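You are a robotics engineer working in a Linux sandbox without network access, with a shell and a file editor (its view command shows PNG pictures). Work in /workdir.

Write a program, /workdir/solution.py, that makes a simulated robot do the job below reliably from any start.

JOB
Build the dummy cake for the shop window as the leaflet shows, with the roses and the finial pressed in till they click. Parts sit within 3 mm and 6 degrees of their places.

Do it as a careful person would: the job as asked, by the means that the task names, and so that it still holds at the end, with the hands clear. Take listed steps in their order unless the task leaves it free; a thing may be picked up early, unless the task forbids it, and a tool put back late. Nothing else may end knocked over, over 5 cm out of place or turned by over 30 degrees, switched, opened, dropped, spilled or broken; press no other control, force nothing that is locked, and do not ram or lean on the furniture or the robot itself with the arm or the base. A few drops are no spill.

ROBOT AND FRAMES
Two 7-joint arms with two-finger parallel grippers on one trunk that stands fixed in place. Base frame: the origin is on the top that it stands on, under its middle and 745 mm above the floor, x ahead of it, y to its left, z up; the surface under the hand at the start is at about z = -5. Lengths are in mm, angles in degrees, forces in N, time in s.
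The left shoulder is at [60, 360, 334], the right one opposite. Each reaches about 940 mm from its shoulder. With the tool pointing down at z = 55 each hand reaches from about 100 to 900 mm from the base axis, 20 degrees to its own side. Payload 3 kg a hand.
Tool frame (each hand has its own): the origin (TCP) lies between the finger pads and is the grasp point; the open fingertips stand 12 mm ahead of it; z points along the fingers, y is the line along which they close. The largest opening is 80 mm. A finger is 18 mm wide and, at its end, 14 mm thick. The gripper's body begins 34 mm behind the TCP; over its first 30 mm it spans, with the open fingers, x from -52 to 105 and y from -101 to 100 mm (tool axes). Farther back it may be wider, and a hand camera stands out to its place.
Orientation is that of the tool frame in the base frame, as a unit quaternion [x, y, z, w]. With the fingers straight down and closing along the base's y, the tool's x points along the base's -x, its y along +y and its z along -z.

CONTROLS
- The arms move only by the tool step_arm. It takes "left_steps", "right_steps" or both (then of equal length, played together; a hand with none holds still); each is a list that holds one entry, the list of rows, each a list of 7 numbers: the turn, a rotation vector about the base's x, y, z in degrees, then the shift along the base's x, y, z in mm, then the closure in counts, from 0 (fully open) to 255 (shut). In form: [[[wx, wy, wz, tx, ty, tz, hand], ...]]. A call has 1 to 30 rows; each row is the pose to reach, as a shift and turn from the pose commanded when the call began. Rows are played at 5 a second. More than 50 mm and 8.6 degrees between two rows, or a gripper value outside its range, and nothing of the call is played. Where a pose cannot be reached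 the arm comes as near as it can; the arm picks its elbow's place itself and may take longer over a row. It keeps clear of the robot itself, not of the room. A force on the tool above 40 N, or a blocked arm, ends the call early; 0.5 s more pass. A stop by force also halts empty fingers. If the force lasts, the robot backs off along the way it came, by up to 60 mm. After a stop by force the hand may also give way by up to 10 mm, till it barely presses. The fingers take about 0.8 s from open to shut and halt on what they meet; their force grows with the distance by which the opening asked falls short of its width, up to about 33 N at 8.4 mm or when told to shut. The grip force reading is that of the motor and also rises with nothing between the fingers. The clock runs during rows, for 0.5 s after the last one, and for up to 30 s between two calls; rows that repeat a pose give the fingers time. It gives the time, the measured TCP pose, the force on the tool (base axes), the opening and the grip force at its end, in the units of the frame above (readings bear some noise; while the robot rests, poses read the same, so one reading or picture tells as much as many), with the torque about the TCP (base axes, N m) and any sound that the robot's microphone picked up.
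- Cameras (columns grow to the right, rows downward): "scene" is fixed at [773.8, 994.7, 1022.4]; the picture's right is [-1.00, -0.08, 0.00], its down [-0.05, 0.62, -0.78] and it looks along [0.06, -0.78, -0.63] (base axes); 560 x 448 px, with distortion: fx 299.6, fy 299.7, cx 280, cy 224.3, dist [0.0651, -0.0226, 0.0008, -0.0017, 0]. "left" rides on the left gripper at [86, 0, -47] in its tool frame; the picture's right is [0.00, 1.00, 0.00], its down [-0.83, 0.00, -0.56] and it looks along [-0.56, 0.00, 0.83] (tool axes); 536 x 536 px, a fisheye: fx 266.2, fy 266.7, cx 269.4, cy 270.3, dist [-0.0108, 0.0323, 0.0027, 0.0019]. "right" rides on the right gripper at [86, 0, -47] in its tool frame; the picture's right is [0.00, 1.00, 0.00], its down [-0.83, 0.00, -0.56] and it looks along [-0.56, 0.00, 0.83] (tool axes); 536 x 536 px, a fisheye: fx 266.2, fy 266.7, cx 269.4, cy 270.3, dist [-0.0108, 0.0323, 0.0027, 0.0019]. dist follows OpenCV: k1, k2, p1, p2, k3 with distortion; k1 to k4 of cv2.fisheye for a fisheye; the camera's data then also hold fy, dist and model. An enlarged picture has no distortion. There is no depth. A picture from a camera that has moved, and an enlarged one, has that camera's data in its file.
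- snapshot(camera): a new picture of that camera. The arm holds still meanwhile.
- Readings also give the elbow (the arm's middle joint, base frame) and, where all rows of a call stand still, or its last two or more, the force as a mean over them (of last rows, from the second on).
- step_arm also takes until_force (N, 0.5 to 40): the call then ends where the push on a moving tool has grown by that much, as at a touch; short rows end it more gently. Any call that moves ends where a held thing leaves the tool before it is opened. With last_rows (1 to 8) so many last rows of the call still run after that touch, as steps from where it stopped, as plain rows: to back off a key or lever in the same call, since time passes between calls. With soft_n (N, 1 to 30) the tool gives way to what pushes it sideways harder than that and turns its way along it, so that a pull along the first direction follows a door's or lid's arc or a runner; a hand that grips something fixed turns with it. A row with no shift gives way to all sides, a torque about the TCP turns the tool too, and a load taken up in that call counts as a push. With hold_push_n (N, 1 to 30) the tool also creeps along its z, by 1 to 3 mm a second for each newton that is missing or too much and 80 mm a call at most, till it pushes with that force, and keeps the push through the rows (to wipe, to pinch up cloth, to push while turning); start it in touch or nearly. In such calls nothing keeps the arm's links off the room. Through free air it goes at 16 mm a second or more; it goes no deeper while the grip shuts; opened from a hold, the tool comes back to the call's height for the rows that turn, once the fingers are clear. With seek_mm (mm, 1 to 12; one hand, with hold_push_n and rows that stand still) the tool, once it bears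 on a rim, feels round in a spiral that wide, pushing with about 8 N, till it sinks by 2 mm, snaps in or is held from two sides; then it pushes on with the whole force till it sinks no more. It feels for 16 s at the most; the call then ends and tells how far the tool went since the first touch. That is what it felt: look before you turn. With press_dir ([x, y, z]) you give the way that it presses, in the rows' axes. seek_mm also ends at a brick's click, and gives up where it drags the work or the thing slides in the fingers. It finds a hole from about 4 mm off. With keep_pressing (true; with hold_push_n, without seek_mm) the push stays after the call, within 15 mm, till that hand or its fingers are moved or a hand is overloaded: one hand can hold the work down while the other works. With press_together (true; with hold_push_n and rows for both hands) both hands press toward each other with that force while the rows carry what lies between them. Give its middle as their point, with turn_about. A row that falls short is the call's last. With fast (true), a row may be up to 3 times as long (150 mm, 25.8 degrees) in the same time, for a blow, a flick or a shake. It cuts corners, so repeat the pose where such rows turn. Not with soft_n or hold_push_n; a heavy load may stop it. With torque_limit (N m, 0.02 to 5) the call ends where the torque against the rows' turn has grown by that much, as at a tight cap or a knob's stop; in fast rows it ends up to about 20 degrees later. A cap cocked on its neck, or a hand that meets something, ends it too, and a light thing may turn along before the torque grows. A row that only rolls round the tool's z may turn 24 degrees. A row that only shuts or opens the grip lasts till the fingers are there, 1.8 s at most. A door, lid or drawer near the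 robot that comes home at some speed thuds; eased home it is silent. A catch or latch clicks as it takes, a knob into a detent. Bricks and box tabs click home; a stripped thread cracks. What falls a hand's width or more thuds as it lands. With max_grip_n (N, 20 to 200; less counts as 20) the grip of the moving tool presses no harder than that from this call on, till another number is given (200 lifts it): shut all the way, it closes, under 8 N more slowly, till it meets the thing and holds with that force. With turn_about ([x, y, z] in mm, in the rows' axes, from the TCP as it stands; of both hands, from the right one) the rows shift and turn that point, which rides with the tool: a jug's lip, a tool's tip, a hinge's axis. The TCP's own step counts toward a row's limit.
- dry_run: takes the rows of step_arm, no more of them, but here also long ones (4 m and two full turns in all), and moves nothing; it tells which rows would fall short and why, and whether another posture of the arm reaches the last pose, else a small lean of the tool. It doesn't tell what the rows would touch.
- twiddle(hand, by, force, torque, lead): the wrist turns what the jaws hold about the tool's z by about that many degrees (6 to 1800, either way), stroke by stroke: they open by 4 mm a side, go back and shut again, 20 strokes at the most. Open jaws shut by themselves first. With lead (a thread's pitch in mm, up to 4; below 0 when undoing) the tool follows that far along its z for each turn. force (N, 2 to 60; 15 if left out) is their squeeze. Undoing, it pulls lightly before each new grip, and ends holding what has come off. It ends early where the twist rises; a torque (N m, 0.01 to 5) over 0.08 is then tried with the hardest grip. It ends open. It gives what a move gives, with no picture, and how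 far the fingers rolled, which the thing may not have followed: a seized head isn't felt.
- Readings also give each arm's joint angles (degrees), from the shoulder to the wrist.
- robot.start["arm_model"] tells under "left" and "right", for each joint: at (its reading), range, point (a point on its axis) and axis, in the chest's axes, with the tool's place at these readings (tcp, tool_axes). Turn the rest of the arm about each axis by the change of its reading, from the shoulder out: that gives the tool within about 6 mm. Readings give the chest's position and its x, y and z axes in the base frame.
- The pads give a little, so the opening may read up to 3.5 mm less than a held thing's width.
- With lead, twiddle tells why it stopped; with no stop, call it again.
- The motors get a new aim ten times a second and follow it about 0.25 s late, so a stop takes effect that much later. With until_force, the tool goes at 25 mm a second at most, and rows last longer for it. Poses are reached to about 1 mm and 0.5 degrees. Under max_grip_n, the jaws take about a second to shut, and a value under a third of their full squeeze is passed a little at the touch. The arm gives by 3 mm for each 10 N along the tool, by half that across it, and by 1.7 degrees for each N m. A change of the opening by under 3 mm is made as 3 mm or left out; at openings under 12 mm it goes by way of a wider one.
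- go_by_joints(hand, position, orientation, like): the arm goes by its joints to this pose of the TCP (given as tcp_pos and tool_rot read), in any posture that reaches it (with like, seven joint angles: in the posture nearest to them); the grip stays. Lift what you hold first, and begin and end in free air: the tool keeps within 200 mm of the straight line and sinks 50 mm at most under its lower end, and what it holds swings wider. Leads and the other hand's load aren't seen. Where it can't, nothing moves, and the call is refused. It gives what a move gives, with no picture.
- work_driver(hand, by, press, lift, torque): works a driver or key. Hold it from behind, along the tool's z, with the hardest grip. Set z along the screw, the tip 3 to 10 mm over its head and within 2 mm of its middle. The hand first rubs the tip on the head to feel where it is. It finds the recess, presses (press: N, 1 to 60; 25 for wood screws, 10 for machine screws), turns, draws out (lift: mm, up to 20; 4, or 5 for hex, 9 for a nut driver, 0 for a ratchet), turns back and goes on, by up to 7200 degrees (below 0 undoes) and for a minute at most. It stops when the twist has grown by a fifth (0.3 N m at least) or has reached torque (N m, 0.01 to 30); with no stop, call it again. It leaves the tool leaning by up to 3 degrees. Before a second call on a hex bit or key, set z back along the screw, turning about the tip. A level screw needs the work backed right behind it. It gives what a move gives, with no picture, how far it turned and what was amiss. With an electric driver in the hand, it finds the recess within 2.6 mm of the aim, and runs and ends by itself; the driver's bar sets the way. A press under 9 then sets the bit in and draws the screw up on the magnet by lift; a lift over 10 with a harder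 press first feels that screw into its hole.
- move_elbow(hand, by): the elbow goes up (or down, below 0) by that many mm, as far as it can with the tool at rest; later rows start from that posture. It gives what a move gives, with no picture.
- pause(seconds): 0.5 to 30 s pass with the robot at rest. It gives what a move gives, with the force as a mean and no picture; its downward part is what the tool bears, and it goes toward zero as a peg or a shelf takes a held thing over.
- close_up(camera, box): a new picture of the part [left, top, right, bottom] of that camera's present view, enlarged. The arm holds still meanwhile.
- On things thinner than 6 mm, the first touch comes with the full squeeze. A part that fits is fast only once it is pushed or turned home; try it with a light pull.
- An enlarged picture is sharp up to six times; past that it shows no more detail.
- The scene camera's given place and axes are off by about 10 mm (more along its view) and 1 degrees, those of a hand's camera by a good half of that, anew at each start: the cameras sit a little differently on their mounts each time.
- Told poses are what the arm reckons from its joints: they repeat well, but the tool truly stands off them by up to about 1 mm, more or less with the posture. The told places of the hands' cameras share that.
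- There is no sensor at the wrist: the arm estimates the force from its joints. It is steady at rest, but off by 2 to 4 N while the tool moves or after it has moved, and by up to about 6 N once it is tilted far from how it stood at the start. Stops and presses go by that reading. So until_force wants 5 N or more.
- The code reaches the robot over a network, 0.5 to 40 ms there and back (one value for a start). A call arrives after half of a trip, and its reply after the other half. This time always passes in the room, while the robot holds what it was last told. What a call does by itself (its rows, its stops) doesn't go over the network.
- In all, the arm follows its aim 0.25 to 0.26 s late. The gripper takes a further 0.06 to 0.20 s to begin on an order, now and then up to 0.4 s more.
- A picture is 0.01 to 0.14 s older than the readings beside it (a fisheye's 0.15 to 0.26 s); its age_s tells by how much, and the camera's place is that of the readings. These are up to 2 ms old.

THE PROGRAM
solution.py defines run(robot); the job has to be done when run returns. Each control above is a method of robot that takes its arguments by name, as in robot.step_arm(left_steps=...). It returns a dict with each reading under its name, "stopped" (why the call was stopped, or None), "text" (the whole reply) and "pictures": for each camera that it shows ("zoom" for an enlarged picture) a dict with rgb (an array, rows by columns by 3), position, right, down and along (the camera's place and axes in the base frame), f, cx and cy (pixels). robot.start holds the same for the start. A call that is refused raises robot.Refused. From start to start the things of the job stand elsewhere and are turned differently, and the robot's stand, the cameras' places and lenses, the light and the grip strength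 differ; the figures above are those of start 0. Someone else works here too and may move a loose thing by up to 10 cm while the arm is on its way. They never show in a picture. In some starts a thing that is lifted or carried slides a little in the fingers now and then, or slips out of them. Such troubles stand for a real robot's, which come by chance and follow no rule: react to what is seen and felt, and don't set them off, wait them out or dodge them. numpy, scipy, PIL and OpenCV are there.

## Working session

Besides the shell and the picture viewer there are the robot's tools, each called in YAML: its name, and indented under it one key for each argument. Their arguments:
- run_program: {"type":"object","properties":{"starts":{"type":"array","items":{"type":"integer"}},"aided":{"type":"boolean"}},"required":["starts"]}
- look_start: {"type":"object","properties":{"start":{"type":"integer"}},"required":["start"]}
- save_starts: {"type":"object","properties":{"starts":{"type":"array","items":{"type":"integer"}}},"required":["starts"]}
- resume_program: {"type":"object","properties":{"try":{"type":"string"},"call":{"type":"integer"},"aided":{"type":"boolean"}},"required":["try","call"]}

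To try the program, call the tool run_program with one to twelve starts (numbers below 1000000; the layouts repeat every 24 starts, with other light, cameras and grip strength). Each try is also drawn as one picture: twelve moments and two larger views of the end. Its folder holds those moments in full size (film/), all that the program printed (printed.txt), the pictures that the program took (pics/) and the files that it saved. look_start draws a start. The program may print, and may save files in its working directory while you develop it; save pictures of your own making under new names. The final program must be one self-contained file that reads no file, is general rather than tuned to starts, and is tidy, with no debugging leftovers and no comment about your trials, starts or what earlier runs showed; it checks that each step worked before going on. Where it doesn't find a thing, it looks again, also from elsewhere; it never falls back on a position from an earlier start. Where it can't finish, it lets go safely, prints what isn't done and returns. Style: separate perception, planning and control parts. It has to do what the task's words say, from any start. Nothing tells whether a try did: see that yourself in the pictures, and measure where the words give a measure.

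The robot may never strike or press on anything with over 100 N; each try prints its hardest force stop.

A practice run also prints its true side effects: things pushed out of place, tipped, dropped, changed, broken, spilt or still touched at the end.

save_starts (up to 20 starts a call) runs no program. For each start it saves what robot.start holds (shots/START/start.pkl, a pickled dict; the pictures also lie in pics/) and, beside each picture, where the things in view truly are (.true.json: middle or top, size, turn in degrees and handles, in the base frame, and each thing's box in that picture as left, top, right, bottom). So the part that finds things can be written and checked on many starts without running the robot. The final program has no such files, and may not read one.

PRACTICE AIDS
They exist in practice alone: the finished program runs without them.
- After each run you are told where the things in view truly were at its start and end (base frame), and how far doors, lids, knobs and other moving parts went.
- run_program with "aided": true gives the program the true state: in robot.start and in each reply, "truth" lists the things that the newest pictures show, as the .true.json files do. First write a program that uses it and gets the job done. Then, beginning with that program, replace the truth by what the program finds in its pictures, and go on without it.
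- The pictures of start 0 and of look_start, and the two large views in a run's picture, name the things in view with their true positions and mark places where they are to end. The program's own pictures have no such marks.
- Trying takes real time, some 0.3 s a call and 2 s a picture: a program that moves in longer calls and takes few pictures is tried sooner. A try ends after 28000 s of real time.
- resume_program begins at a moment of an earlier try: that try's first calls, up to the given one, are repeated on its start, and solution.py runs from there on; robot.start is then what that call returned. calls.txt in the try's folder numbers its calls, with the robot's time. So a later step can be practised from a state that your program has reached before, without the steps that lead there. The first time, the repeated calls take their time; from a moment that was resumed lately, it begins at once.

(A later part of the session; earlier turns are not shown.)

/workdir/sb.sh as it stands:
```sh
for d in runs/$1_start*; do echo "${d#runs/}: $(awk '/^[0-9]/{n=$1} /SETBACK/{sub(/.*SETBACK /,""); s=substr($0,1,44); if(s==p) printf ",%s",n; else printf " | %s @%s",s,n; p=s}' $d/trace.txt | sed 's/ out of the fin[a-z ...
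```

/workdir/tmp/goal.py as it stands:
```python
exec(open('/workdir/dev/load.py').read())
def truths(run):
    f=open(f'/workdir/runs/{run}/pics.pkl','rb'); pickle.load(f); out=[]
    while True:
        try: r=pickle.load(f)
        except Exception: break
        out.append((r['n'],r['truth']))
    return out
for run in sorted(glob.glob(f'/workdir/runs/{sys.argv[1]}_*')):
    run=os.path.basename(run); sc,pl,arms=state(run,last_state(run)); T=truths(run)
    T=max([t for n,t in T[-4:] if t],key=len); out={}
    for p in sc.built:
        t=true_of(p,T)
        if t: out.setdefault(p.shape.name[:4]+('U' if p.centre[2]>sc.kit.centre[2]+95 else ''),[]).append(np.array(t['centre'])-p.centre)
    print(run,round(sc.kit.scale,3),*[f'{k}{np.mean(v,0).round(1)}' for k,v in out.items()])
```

run_program:
  starts: [26,27,28,29,30,32,33,34,35,36]
  aided: true

```text
start 26: the program ran to its end; ended at 1447 s after 728 calls; force stops 0; side effects: none; picture: runs/018_start26/film.png
truly, at the start (base frame, mm): middle cake tier middle [490.0, -162.0, 42.0], turned 117.0 degrees; top cake tier middle [658.0, -313.0, 37.0], turned -144.0 degrees; cake pillar middle [663.0, 109.0, 24.0], turned 88.0 degrees; cake pillar middle [592.0, 315.0, 14.0], turned -178.0 degrees; cake pillar middle [355.0, 473.0, 24.0], turned 61.0 degrees; cake pillar middle [552.0, 491.0, 24.0], turned -156.0 degrees; cake pillar middle [331.0, 349.0, 24.0], turned -31.0 degrees; cake pillar middle [458.0, 427.0, 40.0], turned 97.0 degrees; pink sugar rose middle [713.0, 43.0, 2.0], turned 174.0 degrees; pink sugar rose middle [464.0, 378.0, 23.0], turned 7.0 degrees; pink sugar rose middle [480.0, 484.0, 2.0], turned 44.0 degrees; pink sugar rose middle [281.0, 416.0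, 2.0], turned 84.0 degrees; pink sugar rose middle [664.0, 2.0, 15.0], turned 135.0 degrees; pink sugar rose middle [660.0, 388.0, 2.0], turned 57.0 degrees; yellow sugar rose middle [605.0, 244.0, 15.0], turned 61.0 degrees; yellow sugar rose middle [638.0, 160.0, 15.0], turned -173.0 degrees
truly, at the end (base frame, mm): middle cake tier middle [502.0, 65.0, 163.0], turned -144.0 degrees; top cake tier middle [502.0, 65.0, 256.0], turned 97.0 degrees; cake pillar middle [470.0, 61.0, 196.0], turned 83.0 degrees; cake pillar middle [522.0, 39.0, 196.0], turned -84.0 degrees; cake pillar middle [534.0, 22.0, 98.0], turned 41.0 degrees; cake pillar middle [523.0, 114.0, 98.0], turned -132.0 degrees; cake pillar middle [515.0, 94.0, 196.0], turned 4.0 degrees; cake pillar middle [449.0, 59.0, 98.0], turned 164.0 degrees; pink sugar rose middle [421.0, 100.0, 81.0], turned -19.0 degrees; pink sugar rose middle [572.0, 118.0, 81.0], turned -155.0 degrees; pink sugar rose middle [512.0, -22.0, 81.0], turned 137.0 degrees; pink sugar rose middle [582.0, 31.0, 81.0], turned -145.0 degrees; pink sugar rose middle [432.0, 13.0, 81.0], turned -51.0 degrees; pink sugar rose middle [491.0, 152.0, 81.0], turned -95.0 degrees; yellow sugar rose middle [471.0, 108.0, 179.0], turned 82.0 degrees; yellow sugar rose middle [555.0, 71.0, 179.0], turned 66.0 degrees
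The cake is built.

start 27: the program ran to its end; ended at 1174 s after 638 calls; force stops 0; side effects: none; picture: runs/018_start27/film.png
truly, at the start (base frame, mm): middle cake tier middle [542.0, -353.0, 46.0], turned -154.0 degrees; top cake tier middle [733.0, -442.0, 37.0], turned 23.0 degrees; cake pillar middle [392.0, 118.0, 5.0], turned -89.0 degrees; cake pillar middle [500.0, 108.0, 44.0], turned 89.0 degrees; cake pillar middle [501.0, 157.0, 44.0], turned 88.0 degrees; cake pillar middle [747.0, -1.0, 11.0], turned -96.0 degrees; cake pillar middle [699.0, 84.0, 18.0], turned -174.0 degrees; cake pillar middle [577.0, 292.0, 29.0], turned 111.0 degrees; pink sugar rose middle [440.0, 325.0, 7.0], turned -3.0 degrees; pink sugar rose middle [423.0, 225.0, 11.0], turned -162.0 degrees; pink sugar rose middle [688.0, 28.0, 18.0], turned -110.0 degrees; pink sugar rose middle [702.0, 269.0, 20.0], turned -50.0 degrees; pink sugar rose middle [411.0, -6.0, 5.0], turned -108.0 degrees; pink sugar rose middle [647.0, 303.0, 6.0], turned -19.0 degrees; yellow sugar rose middle [799.0, 133.0, 4.0], turned 17.0 degrees; yellow sugar rose middle [724.0, 138.0, 18.0], turned -134.0 degrees
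truly, at the end (base frame, mm): middle cake tier middle [569.0, -108.0, 165.0], turned 88.0 degrees; top cake tier middle [569.0, -107.0, 256.0], turned 88.0 degrees; cake pillar middle [586.0, -81.0, 197.0], turned 145.0 degrees; cake pillar middle [593.0, -154.0, 101.0], turned 22.0 degrees; cake pillar middle [596.0, -63.0, 101.0], turned 164.0 degrees; cake pillar middle [537.0, -107.0, 197.0], turned 33.0 degrees; cake pillar middle [584.0, -136.0, 197.0], turned 48.0 degrees; cake pillar middle [515.0, -106.0, 101.0], turned 119.0 degrees; pink sugar rose middle [492.0, -148.0, 85.0], turned -45.0 degrees; pink sugar rose middle [641.0, -153.0, 85.0], turned 12.0 degrees; pink sugar rose middle [494.0, -62.0, 85.0], turned 92.0 degrees; pink sugar rose middle [570.0, -21.0, 85.0], turned 66.0 degrees; pink sugar rose middle [565.0, -193.0, 85.0], turned 1.0 degrees; pink sugar rose middle [644.0, -67.0, 85.0], turned 55.0 degrees; yellow sugar rose middle [541.0, -152.0, 181.0], turned 164.0 degrees; yellow sugar rose middle [544.0, -62.0, 181.0], turned 104.0 degrees
The cake is built.

start 28: the program ran to its end; ended at 1651 s after 855 calls; force stops 0; side effects: none; picture: runs/018_start28/film.png
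truly, at the start (base frame, mm): middle cake tier middle [468.0, -311.0, 49.0], turned 105.0 degrees; top cake tier middle [651.0, -430.0, 44.0], turned 40.0 degrees; cake pillar middle [715.0, 70.0, 31.0], turned 96.0 degrees; cake pillar middle [433.0, 200.0, 20.0], turned 5.0 degrees; cake pillar middle [720.0, 285.0, 20.0], turned 3.0 degrees; cake pillar middle [732.0, 222.0, 31.0], turned 60.0 degrees; cake pillar middle [653.0, 337.0, 10.0], turned -23.0 degrees; cake pillar middle [403.0, 75.0, 6.0], turned 174.0 degrees; pink sugar rose middle [681.0, -47.0, 22.0], turned 110.0 degrees; pink sugar rose middle [511.0, 339.0, 7.0], turned -99.0 degrees; pink sugar rose middle [676.0, 333.0, 13.0], turned 119.0 degrees; pink sugar rose middle [707.0, 108.0, 21.0], turned -176.0 degrees; pink sugar rose middle [686.0, 217.0, 22.0], turned -134.0 degrees; pink sugar rose middle [558.0, 333.0, 13.0], turned 155.0 degrees; yellow sugar rose middle [429.0, 157.0, 21.0], turned 63.0 degrees; yellow sugar rose middle [761.0, 149.0, 13.0], turned -180.0 degrees
truly, at the end (base frame, mm): middle cake tier middle [530.0, -87.0, 173.0], turned -155.0 degrees; top cake tier middle [530.0, -87.0, 268.0], turned -36.0 degrees; cake pillar middle [562.0, -42.0, 106.0], turned 105.0 degrees; cake pillar middle [549.0, -60.0, 207.0], turned 26.0 degrees; cake pillar middle [553.0, -137.0, 106.0], turned -50.0 degrees; cake pillar middle [475.0, -82.0, 106.0], turned -15.0 degrees; cake pillar middle [497.0, -84.0, 207.0], turned -167.0 degrees; cake pillar middle [544.0, -117.0, 207.0], turned 113.0 degrees; pink sugar rose middle [538.0, 3.0, 89.0], turned -37.0 degrees; pink sugar rose middle [603.0, -139.0, 89.0], turned 78.0 degrees; pink sugar rose middle [448.0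, -124.0, 89.0], turned 130.0 degrees; pink sugar rose middle [611.0, -50.0, 89.0], turned 25.0 degrees; pink sugar rose middle [456.0, -35.0, 89.0], turned 49.0 degrees; pink sugar rose middle [521.0, -176.0, 89.0], turned -40.0 degrees; yellow sugar rose middle [499.0, -132.0, 190.0], turned -36.0 degrees; yellow sugar rose middle [584.0, -92.0, 190.0], turned -17.0 degrees
The cake is built.

start 29: the program ran to its end; ended at 1505 s after 772 calls; force stops 0; side effects: none; picture: runs/018_start29/film.png
truly, at the start (base frame, mm): middle cake tier middle [484.0, -475.0, 45.0], turned 174.0 degrees; top cake tier middle [664.0, -474.0, 40.0], turned -19.0 degrees; cake pillar middle [419.0, 57.0, 18.0], turned -50.0 degrees; cake pillar middle [742.0, 129.0, 28.0], turned -67.0 degrees; cake pillar middle [421.0, 191.0, 4.0], turned -9.0 degrees; cake pillar middle [636.0, 226.0, 8.0], turned -29.0 degrees; cake pillar middle [423.0, 16.0, 4.0], turned 163.0 degrees; cake pillar middle [734.0, -42.0, 4.0], turned -5.0 degrees; pink sugar rose middle [749.0, 64.0, 6.0], turned 166.0 degrees; pink sugar rose middle [711.0, 66.0, 18.0], turned 0.0 degrees; pink sugar rose middle [726.0, -147.0, 10.0], turned 77.0 degrees; pink sugar rose middle [797.0, 6.0, 6.0], turned -153.0 degrees; pink sugar rose middle [560.0, 227.0, 10.0], turned -33.0 degrees; pink sugar rose middle [575.0, 77.0, 26.0], turned -5.0 degrees; yellow sugar rose middle [462.0, 115.0, 19.0], turned -51.0 degrees; yellow sugar rose middle [747.0, -97.0, 5.0], turned 13.0 degrees
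truly, at the end (base frame, mm): middle cake tier middle [552.0, -185.0, 165.0], turned -156.0 degrees; top cake tier middle [553.0, -184.0, 257.0], turned -36.0 degrees; cake pillar middle [573.0, -234.0, 100.0], turned -99.0 degrees; cake pillar middle [499.0, -180.0, 100.0], turned -33.0 degrees; cake pillar middle [520.0, -181.0, 198.0], turned 155.0 degrees; cake pillar middle [582.0, -143.0, 100.0], turned -173.0 degrees; cake pillar middle [565.0, -214.0, 198.0], turned 141.0 degrees; cake pillar middle [571.0, -159.0, 198.0], turned -156.0 degrees; pink sugar rose middle [472.0, -222.0, 84.0], turned 110.0 degrees; pink sugar rose middle [559.0, -99.0, 84.0], turned 6.0 degrees; pink sugar rose middle [622.0, -236.0, 84.0], turned -90.0 degrees; pink sugar rose middle [480.0, -135.0, 84.0], turned 51.0 degrees; pink sugar rose middle [543.0, -272.0, 84.0], turned -126.0 degrees; pink sugar rose middle [630.0, -149.0, 84.0], turned -126.0 degrees; yellow sugar rose middle [521.0, -227.0, 181.0], turned -150.0 degrees; yellow sugar rose middle [604.0, -190.0, 181.0], turned 117.0 degrees
The cake is built.

start 30: the program ran to its end; ended at 1495 s after 784 calls; force stops 0; side effects: none; picture: runs/018_start30/film.png
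truly, at the start (base frame, mm): middle cake tier middle [457.0, -207.0, 42.0], turned 110.0 degrees; top cake tier middle [554.0, -378.0, 37.0], turned -127.0 degrees; cake pillar middle [372.0, 429.0, 24.0], turned 149.0 degrees; cake pillar middle [339.0, 144.0, 0.0], turned -161.0 degrees; cake pillar middle [418.0, 433.0, 12.0], turned 12.0 degrees; cake pillar middle [670.0, 212.0, 8.0], turned 132.0 degrees; cake pillar middle [356.0, 259.0, 24.0], turned -106.0 degrees; cake pillar middle [358.0, 334.0, 24.0], turned -76.0 degrees; pink sugar rose middle [574.0, 460.0, 1.0], turned 39.0 degrees; pink sugar rose middle [439.0, 438.0, 6.0], turned 125.0 degrees; pink sugar rose middle [708.0, 289.0, 1.0], turned 66.0 degrees; pink sugar rose middle [640.0, 378.0, 15.0], turned -6.0 degrees; pink sugar rose middle [379.0, 293.0, 15.0], turned -41.0 degrees; pink sugar rose middle [538.0, 543.0, 2.0], turned -75.0 degrees; yellow sugar rose middle [618.0, 260.0, 15.0], turned -31.0 degrees; yellow sugar rose middle [620.0, 331.0, 15.0], turned -169.0 degrees
truly, at the end (base frame, mm): middle cake tier middle [497.0, 19.0, 164.0], turned -30.0 degrees; top cake tier middle [497.0, 18.0, 258.0], turned -31.0 degrees; cake pillar middle [443.0, 19.0, 98.0], turned -145.0 degrees; cake pillar middle [514.0, -10.0, 197.0], turned 128.0 degrees; cake pillar middle [523.0, -28.0, 98.0], turned -35.0 degrees; cake pillar middle [514.0, 47.0, 197.0], turned -65.0 degrees; cake pillar middle [465.0, 19.0, 197.0], turned 37.0 degrees; cake pillar middle [524.0, 65.0, 98.0], turned 48.0 degrees; pink sugar rose middle [420.0, 63.0, 82.0], turned -55.0 degrees; pink sugar rose middle [573.0, -26.0, 82.0], turned -128.0 degrees; pink sugar rose middle [420.0, -25.0,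 82.0], turned 106.0 degrees; pink sugar rose middle [573.0, 63.0, 82.0], turned 86.0 degrees; pink sugar rose middle [496.0, -70.0, 82.0], turned -28.0 degrees; pink sugar rose middle [497.0, 107.0, 82.0], turned -177.0 degrees; yellow sugar rose middle [470.0, 65.0, 181.0], turned 136.0 degrees; yellow sugar rose middle [471.0, -28.0, 181.0], turned -23.0 degrees
The cake is built.

start 32: the program ran to its end; ended at 1690 s after 828 calls; force stops 0; side effects: none; picture: runs/018_start32/film.png
truly, at the start (base frame, mm): middle cake tier middle [477.0, -335.0, 46.0], turned 113.0 degrees; top cake tier middle [597.0, -527.0, 37.0], turned 124.0 degrees; cake pillar middle [615.0, 269.0, 17.0], turned -10.0 degrees; cake pillar middle [332.0, 128.0, 4.0], turned 17.0 degrees; cake pillar middle [344.0, 44.0, 4.0], turned -175.0 degrees; cake pillar middle [638.0, 67.0, 17.0], turned -21.0 degrees; cake pillar middle [546.0, 315.0, 8.0], turned 162.0 degrees; cake pillar middle [621.0, 111.0, 17.0], turned 177.0 degrees; pink sugar rose middle [431.0, 299.0, 11.0], turned 160.0 degrees; pink sugar rose middle [570.0, 313.0, 6.0], turned 159.0 degrees; pink sugar rose middle [573.0, 111.0, 27.0], turned 3.0 degrees; pink sugar rose middle [709.0, 200.0, 6.0], turned 146.0 degrees; pink sugar rose middle [674.0, -54.0, 11.0], turned -16.0 degrees; pink sugar rose middle [353.0, 191.0, 8.0], turned -149.0 degrees; yellow sugar rose middle [688.0, 176.0, 6.0], turned 22.0 degrees; yellow sugar rose middle [342.0, 307.0, 6.0], turned -167.0 degrees
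truly, at the end (base frame, mm): middle cake tier middle [503.0, -110.0, 167.0], turned -27.0 degrees; top cake tier middle [504.0, -108.0, 260.0], turned -27.0 degrees; cake pillar middle [471.0, -111.0, 200.0], turned 35.0 degrees; cake pillar middle [528.0, -62.0, 102.0], turned 137.0 degrees; cake pillar middle [521.0, -137.0, 200.0], turned 93.0 degrees; cake pillar middle [533.0, -154.0, 102.0], turned -124.0 degrees; cake pillar middle [450.0, -112.0, 102.0], turned 15.0 degrees; cake pillar middle [519.0, -81.0, 200.0], turned 66.0 degrees; pink sugar rose middle [430.0, -157.0, 85.0], turned -57.0 degrees; pink sugar rose middle [581.0, -149.0, 85.0], turned -9.0 degrees; pink sugar rose middle [577.0, -62.0, 85.0], turned 109.0 degrees; pink sugar rose middle [499.0, -22.0, 85.0], turned 158.0 degrees; pink sugar rose middle [508.0, -197.0, 85.0], turned 87.0 degrees; pink sugar rose middle [425.0, -69.0, 85.0], turned 76.0 degrees; yellow sugar rose middle [556.0, -107.0, 183.0], turned -29.0 degrees; yellow sugar rose middle [475.0, -65.0, 183.0], turned -126.0 degrees
The cake is built.

start 33: the program ran to its end; ended at 1808 s after 848 calls; force stops 0; side effects: none; picture: runs/018_start33/film.png
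truly, at the start (base frame, mm): middle cake tier middle [399.0, -350.0, 44.0], turned 79.0 degrees; top cake tier middle [629.0, -417.0, 39.0], turned -164.0 degrees; cake pillar middle [644.0, 183.0, 15.0], turned -13.0 degrees; cake pillar middle [260.0, 266.0, 2.0], turned 178.0 degrees; cake pillar middle [635.0, 79.0, 15.0], turned -39.0 degrees; cake pillar middle [511.0, 371.0, 6.0], turned -174.0 degrees; cake pillar middle [350.0, 161.0, 2.0], turned -175.0 degrees; cake pillar middle [720.0, 295.0, 2.0], turned 173.0 degrees; pink sugar rose middle [603.0, 360.0, 8.0], turned 15.0 degrees; pink sugar rose middle [403.0, 309.0, 17.0], turned 23.0 degrees; pink sugar rose middle [396.0, 206.0, 17.0], turned -24.0 degrees; pink sugar rose middle [600.0, 257.0, 25.0], turned -3.0 degrees; pink sugar rose middle [712.0, 253.0, 3.0], turned -101.0 degrees; pink sugar rose middle [390.0, 360.0, 3.0], turned 151.0 degrees; yellow sugar rose middle [658.0, 252.0, 17.0], turned -26.0 degrees; yellow sugar rose middle [639.0, 370.0, 3.0], turned 159.0 degrees
truly, at the end (base frame, mm): middle cake tier middle [504.0, -62.0, 168.0], turned -153.0 degrees; top cake tier middle [505.0, -63.0, 263.0], turned 87.0 degrees; cake pillar middle [471.0, -61.0, 202.0], turned 55.0 degrees; cake pillar middle [519.0, -92.0, 202.0], turned -134.0 degrees; cake pillar middle [528.0, -110.0, 101.0], turned -72.0 degrees; cake pillar middle [449.0, -59.0, 101.0], turned -34.0 degrees; cake pillar middle [522.0, -34.0, 202.0], turned 115.0 degrees; cake pillar middle [533.0, -16.0, 101.0], turned 105.0 degrees; pink sugar rose middle [499.0, -151.0, 84.0], turned 112.0 degrees; pink sugar rose middle [423.0, -102.0, 84.0], turned -85.0 degrees; pink sugar rose middle [578.0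, -110.0, 84.0], turned 35.0 degrees; pink sugar rose middle [582.0, -20.0, 84.0], turned 152.0 degrees; pink sugar rose middle [427.0, -13.0, 84.0], turned -24.0 degrees; pink sugar rose middle [507.0, 28.0, 84.0], turned 74.0 degrees; yellow sugar rose middle [479.0, -14.0, 185.0], turned 107.0 degrees; yellow sugar rose middle [558.0, -65.0, 185.0], turned 66.0 degrees
The cake is built.

start 34: the program ran to its end; ended at 1414 s after 718 calls; force stops 0; side effects: none; picture: runs/018_start34/film.png
truly, at the start (base frame, mm): middle cake tier middle [470.0, -368.0, 45.0], turned 90.0 degrees; top cake tier middle [640.0, -364.0, 40.0], turned -76.0 degrees; cake pillar middle [688.0, 79.0, 17.0], turned -5.0 degrees; cake pillar middle [413.0, 254.0, 9.0], turned 80.0 degrees; cake pillar middle [769.0, 184.0, 3.0], turned -136.0 degrees; cake pillar middle [650.0, 333.0, 27.0], turned -28.0 degrees; cake pillar middle [580.0, 373.0, 3.0], turned -2.0 degrees; cake pillar middle [433.0, 178.0, 17.0], turned 175.0 degrees; pink sugar rose middle [723.0, 109.0, 5.0], turned 38.0 degrees; pink sugar rose middle [564.0, 245.0, 26.0], turned -5.0 degrees; pink sugar rose middle [713.0, 251.0, 18.0], turned 178.0 degrees; pink sugar rose middle [520.0, 346.0, 10.0], turned 172.0 degrees; pink sugar rose middle [678.0, -68.0, 16.0], turned -120.0 degrees; pink sugar rose middle [727.0, 348.0, 3.0], turned 127.0 degrees; yellow sugar rose middle [740.0, 10.0, 5.0], turned -111.0 degrees; yellow sugar rose middle [681.0, 152.0, 18.0], turned -126.0 degrees
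truly, at the end (base frame, mm): middle cake tier middle [535.0, -72.0, 167.0], turned -35.0 degrees; top cake tier middle [535.0, -72.0, 260.0], turned -35.0 degrees; cake pillar middle [554.0, -45.0, 200.0], turned 115.0 degrees; cake pillar middle [567.0, -27.0, 101.0], turned -35.0 degrees; cake pillar middle [503.0, -69.0, 200.0], turned -18.0 degrees; cake pillar middle [482.0, -66.0, 101.0], turned -51.0 degrees; cake pillar middle [558.0, -119.0, 101.0], turned 114.0 degrees; cake pillar middle [549.0, -101.0, 200.0], turned -125.0 degrees; pink sugar rose middle [527.0, -159.0, 85.0], turned -156.0 degrees; pink sugar rose middle [615.0, -34.0, 85.0], turned 171.0 degrees; pink sugar rose middle [455.0, -108.0, 85.0], turned 88.0 degrees; pink sugar rose middle [607.0, -122.0, 85.0], turned -43.0 degrees; pink sugar rose middle [543.0, 17.0, 85.0], turned 53.0 degrees; pink sugar rose middle [463.0, -20.0, 85.0], turned -132.0 degrees; yellow sugar rose middle [588.0, -77.0, 183.0], turned -136.0 degrees; yellow sugar rose middle [513.0, -24.0, 183.0], turned 73.0 degrees
The cake is built.

start 35: the program ran to its end; ended at 1431 s after 732 calls; force stops 0; side effects: none; picture: runs/018_start35/film.png
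truly, at the start (base frame, mm): middle cake tier middle [446.0, -319.0, 45.0], turned 94.0 degrees; top cake tier middle [690.0, -306.0, 36.0], turned -122.0 degrees; cake pillar middle [336.0, 271.0, 4.0], turned -21.0 degrees; cake pillar middle [432.0, 189.0, 42.0], turned 91.0 degrees; cake pillar middle [675.0, 143.0, 12.0], turned -59.0 degrees; cake pillar middle [699.0, 166.0, 4.0], turned 100.0 degrees; cake pillar middle [369.0, 307.0, 28.0], turned -105.0 degrees; cake pillar middle [633.0, 323.0, 17.0], turned -174.0 degrees; pink sugar rose middle [553.0, 411.0, 6.0], turned 2.0 degrees; pink sugar rose middle [377.0, 391.0, 6.0], turned -179.0 degrees; pink sugar rose middle [373.0, 200.0, 8.0], turned -172.0 degrees; pink sugar rose middle [694.0, 56.0, 4.0], turned 33.0 degrees; pink sugar rose middle [665.0, 4.0, 18.0], turned 115.0 degrees; pink sugar rose middle [713.0, 246.0, 4.0], turned -173.0 degrees; yellow sugar rose middle [622.0, 281.0, 19.0], turned -111.0 degrees; yellow sugar rose middle [620.0, 437.0, 4.0], turned -116.0 degrees
truly, at the end (base frame, mm): middle cake tier middle [512.0, -19.0, 162.0], turned -28.0 degrees; top cake tier middle [512.0, -18.0, 252.0], turned 91.0 degrees; cake pillar middle [481.0, -20.0, 194.0], turned 167.0 degrees; cake pillar middle [536.0, 26.0, 99.0], turned 176.0 degrees; cake pillar middle [528.0, 8.0, 194.0], turned 57.0 degrees; cake pillar middle [529.0, -46.0, 194.0], turned -26.0 degrees; cake pillar middle [460.0, -20.0, 99.0], turned 10.0 degrees; cake pillar middle [538.0, -63.0, 99.0], turned -85.0 degrees; pink sugar rose middle [436.0, 22.0, 83.0], turned 110.0 degrees; pink sugar rose middle [513.0, -104.0, 83.0], turned 14.0 degrees; pink sugar rose middle [585.0, -60.0, 83.0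], turned 62.0 degrees; pink sugar rose middle [509.0, 66.0, 83.0], turned 106.0 degrees; pink sugar rose middle [438.0, -63.0, 83.0], turned 172.0 degrees; pink sugar rose middle [584.0, 25.0, 83.0], turned -94.0 degrees; yellow sugar rose middle [564.0, -18.0, 178.0], turned 17.0 degrees; yellow sugar rose middle [485.0, 24.0, 178.0], turned -75.0 degrees
The cake is built.

start 36: the program ran to its end; ended at 1546 s after 771 calls; force stops 0; side effects: none; picture: runs/018_start36/film.png
truly, at the start (base frame, mm): middle cake tier middle [478.0, -252.0, 46.0], turned -84.0 degrees; top cake tier middle [685.0, -241.0, 41.0], turned -152.0 degrees; cake pillar middle [708.0, -24.0, 28.0], turned 75.0 degrees; cake pillar middle [466.0, 253.0, 43.0], turned 91.0 degrees; cake pillar middle [724.0, 323.0, 4.0], turned 171.0 degrees; cake pillar middle [684.0, 255.0, 18.0], turned -20.0 degrees; cake pillar middle [345.0, 235.0, 4.0], turned -116.0 degrees; cake pillar middle [405.0, 225.0, 28.0], turned 21.0 degrees; pink sugar rose middle [428.0, 490.0, 6.0], turned -65.0 degrees; pink sugar rose middle [662.0, 393.0, 19.0], turned 155.0 degrees; pink sugar rose middle [717.0, 23.0, 6.0], turned -34.0 degrees; pink sugar rose middle [572.0, 443.0, 9.0], turned 112.0 degrees; pink sugar rose middle [667.0, 181.0, 19.0], turned -78.0 degrees; pink sugar rose middle [423.0, 264.0, 19.0], turned 170.0 degrees; yellow sugar rose middle [710.0, 196.0, 4.0], turned 89.0 degrees; yellow sugar rose middle [425.0, 385.0, 19.0], turned 142.0 degrees
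truly, at the end (base frame, mm): middle cake tier middle [545.0, 40.0, 166.0], turned 90.0 degrees; top cake tier middle [545.0, 41.0, 258.0], turned -150.0 degrees; cake pillar middle [571.0, -5.0, 101.0], turned 17.0 degrees; cake pillar middle [491.0, 39.0, 101.0], turned 99.0 degrees; cake pillar middle [561.0, 69.0, 198.0], turned -115.0 degrees; cake pillar middle [513.0, 40.0, 198.0], turned 58.0 degrees; cake pillar middle [561.0, 13.0, 198.0], turned 144.0 degrees; cake pillar middle [570.0, 86.0, 101.0], turned -39.0 degrees; pink sugar rose middle [469.0, 82.0, 85.0], turned -57.0 degrees; pink sugar rose middle [545.0, -47.0, 85.0], turned -162.0 degrees; pink sugar rose middle [620.0, -3.0, 85.0], turned -31.0 degrees; pink sugar rose middle [543.0, 126.0, 85.0], turned 75.0 degrees; pink sugar rose middle [619.0, 84.0, 85.0], turned 46.0 degrees; pink sugar rose middle [470.0, -5.0, 85.0], turned 143.0 degrees; yellow sugar rose middle [519.0, -5.0, 182.0], turned -54.0 degrees; yellow sugar rose middle [518.0, 86.0, 182.0], turned 130.0 degrees
The cake is built.
```

```bash
cd /workdir && ls && wc -l src/*.py && ls runs | tail -15
```

```text
dev
mk.sh
pics
runs
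sb.sh
shots
solution.py
src
start0
tmp
tr.sh
tt.sh
   119 src/a_geometry.py
   193 src/b_kit.py
   218 src/c_views.py
   441 src/d_parts.py
   130 src/e_checks.py
    83 src/f_chain.py
   430 src/g_planner.py
   194 src/h_arm.py
    92 src/i_crew.py
   339 src/j_builder.py
  2239 total
017_start19
017_start20
017_start21
017_start22
017_start23
018_start26
018_start27
018_start28
018_start29
018_start30
018_start32
018_start33
018_start34
018_start35
018_start36
```

```bash
cd /workdir && sh sb.sh 018 2>&1 | cut -c1-200 | head -100; grep -c leant runs/018_*/trace.txt; python3 tmp/goal.py 018 2>&1 | tail -40
```

```text
018_start26:  | what was taken for a pink rose may be someth @61,69
018_start27: 
018_start28:  | fingers met something over a pink rose @250
018_start29:  | fingers missed a middle tier @390
018_start30:  | fingers met something over a pillar @567
018_start32:  | fingers missed a yellow rose @484
018_start33:  | a top tier MOVED @755
018_start34:  | what was taken for a pink rose may be someth @71
018_start35:  | arm fell short @495
018_start36:  | fingers met something over a pink rose @172
runs/018_start26/trace.txt:0
runs/018_start27/trace.txt:0
runs/018_start28/trace.txt:0
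runs/018_start29/trace.txt:0
runs/018_start30/trace.txt:0
runs/018_start32/trace.txt:0
runs/018_start33/trace.txt:0
runs/018_start34/trace.txt:0
runs/018_start35/trace.txt:0
runs/018_start36/trace.txt:0
018_start26 0.973 pink[-0.2 -0.8  0.5] pill[ 0.2 -1.1  0.7] midd[ 0.2 -1.1  0.8] yellU[-0.1 -1.9  0.6] pillU[-0.5 -2.5  0.8] top U[-0.8 -2.2  1.1]
018_start27 0.955 pink[ 1.  -0.1 -0. ] pill[ 1.3 -0.5 -0.5] midd[ 2.3 -0.8 -0.1] yellU[ 0.2 -0.7 -0. ] pillU[ 0.9 -0.9 -0.6] top U[ 0.9 -0.3 -0.1]
018_start28 0.998 pink[ 0.3 -0.5  0.1] pill[ 0.4 -0.7 -0.2] midd[ 0.8 -0.7  0.3] yellU[ 1.1 -1.5  0.7] pillU[ 1.  -1.   0.4] top U[ 1.  -0.   0.2]
018_start29 0.965 pink[ 0.  -0.   0.1] pill[ 0.3 -0.2 -0.6] midd[1.  0.5 0.1] yellU[0.1 0.1 0.1] pillU[0.4 0.1 0.4] top U[ 1.4 -0.2  0.2]
018_start30 0.982 pink[ 0.6 -0.3  0.2] pill[ 0.4 -0.3 -0.8] midd[ 1.1  0.  -0.3] yellU[ 0.8 -1.7  0.4] pillU[ 1.9 -1.4 -0.6] top U[ 1.2 -0.   0.2]
018_start32 0.974 pink[-1.  -0.1  0.3] pill[-0.7 -0.1  0.4] midd[-1.3 -0.8  0.4] yellU[-1.3 -1.3  0.2] pillU[-1.5 -1.3  0.4] top U[-1.8 -0.3  0.6]
018_start33 0.995 pink[-0.  -0.4 -0.3] pill[ 0.6 -0.7 -0.5] midd[ 1.3 -1.1  0.1] yellU[ 1.9 -0.2  0.6] pillU[ 2.  -0.4  0.4] top U[ 3.  -0.1  0.4]
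018_start34 0.979 pink[-0.1 -0.   0.4] pill[ 0.2  0.3 -0.6] midd[-0.1 -1.   0.2] yellU[-0.3 -0.7 -0.1] pillU[-0.3 -0.6 -0.1] top U[ 0.4 -1.  -0.1]
018_start35 0.945 pink[0.2 0.3 0.5] pill[0.7 0.3 0.2] midd[1.4 0.3 0.2] yellU[ 0.6 -0.6  0.5] pillU[ 1.1 -0.5  0.1] top U[1.4 0.8 0.2]
018_start36 0.965 pink[0.4 0.  0.4] pill[ 0.   0.5 -0.3] midd[1.  0.5 0.4] yellU[0.5 0.9 0.4] pillU[ 1.4  0.5 -0.3] top U[1.4 1.2 0.5]
```

```bash
cd /workdir && cat tmp/goal.py; ls runs/018_start33; cat mk.sh; cat sb.sh; cat dev/e7.py
```

```text
exec(open('/workdir/dev/load.py').read())
def truths(run):
    f=open(f'/workdir/runs/{run}/pics.pkl','rb'); pickle.load(f); out=[]
    while True:
        try: r=pickle.load(f)
        except Exception: break
        out.append((r['n'],r['truth']))
    return out
for run in sorted(glob.glob(f'/workdir/runs/{sys.argv[1]}_*')):
    run=os.path.basename(run); sc,pl,arms=state(run,last_state(run)); T=truths(run)
    T=max([t for n,t in T[-4:] if t],key=len); out={}
    for p in sc.built:
        t=true_of(p,T)
        if t: out.setdefault(p.shape.name[:4]+('U' if p.centre[2]>sc.kit.centre[2]+95 else ''),[]).append(np.array(t['centre'])-p.centre)
    print(run,round(sc.kit.scale,3),*[f'{k}{np.mean(v,0).round(1)}' for k,v in out.items()])
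calls.txt
film
film.png
keep.pkl
pics
pics.pkl
printed.txt
solution.py
state755.pkl
state848.pkl
trace.txt
cat src/*.py dev/trace.py dev/$1.py > solution.py && python3 -c "import solution"
for d in runs/$1_start*; do echo "${d#runs/}: $(awk '/^[0-9]/{n=$1} /SETBACK/{sub(/.*SETBACK /,""); s=substr($0,1,44); if(s==p) printf ",%s",n; else printf " | %s @%s",s,n; p=s}' $d/trace.txt | sed 's/ out of the fin[a-z]*//g; s/ is not where it was/ MOVED/g; s/the //g')"; done
_run=run; _wd=Builder.withdraw
def _withdraw(b): _wd(b); dump(b)
Builder.withdraw=_withdraw
def run(robot): _run(Trace(robot))
```

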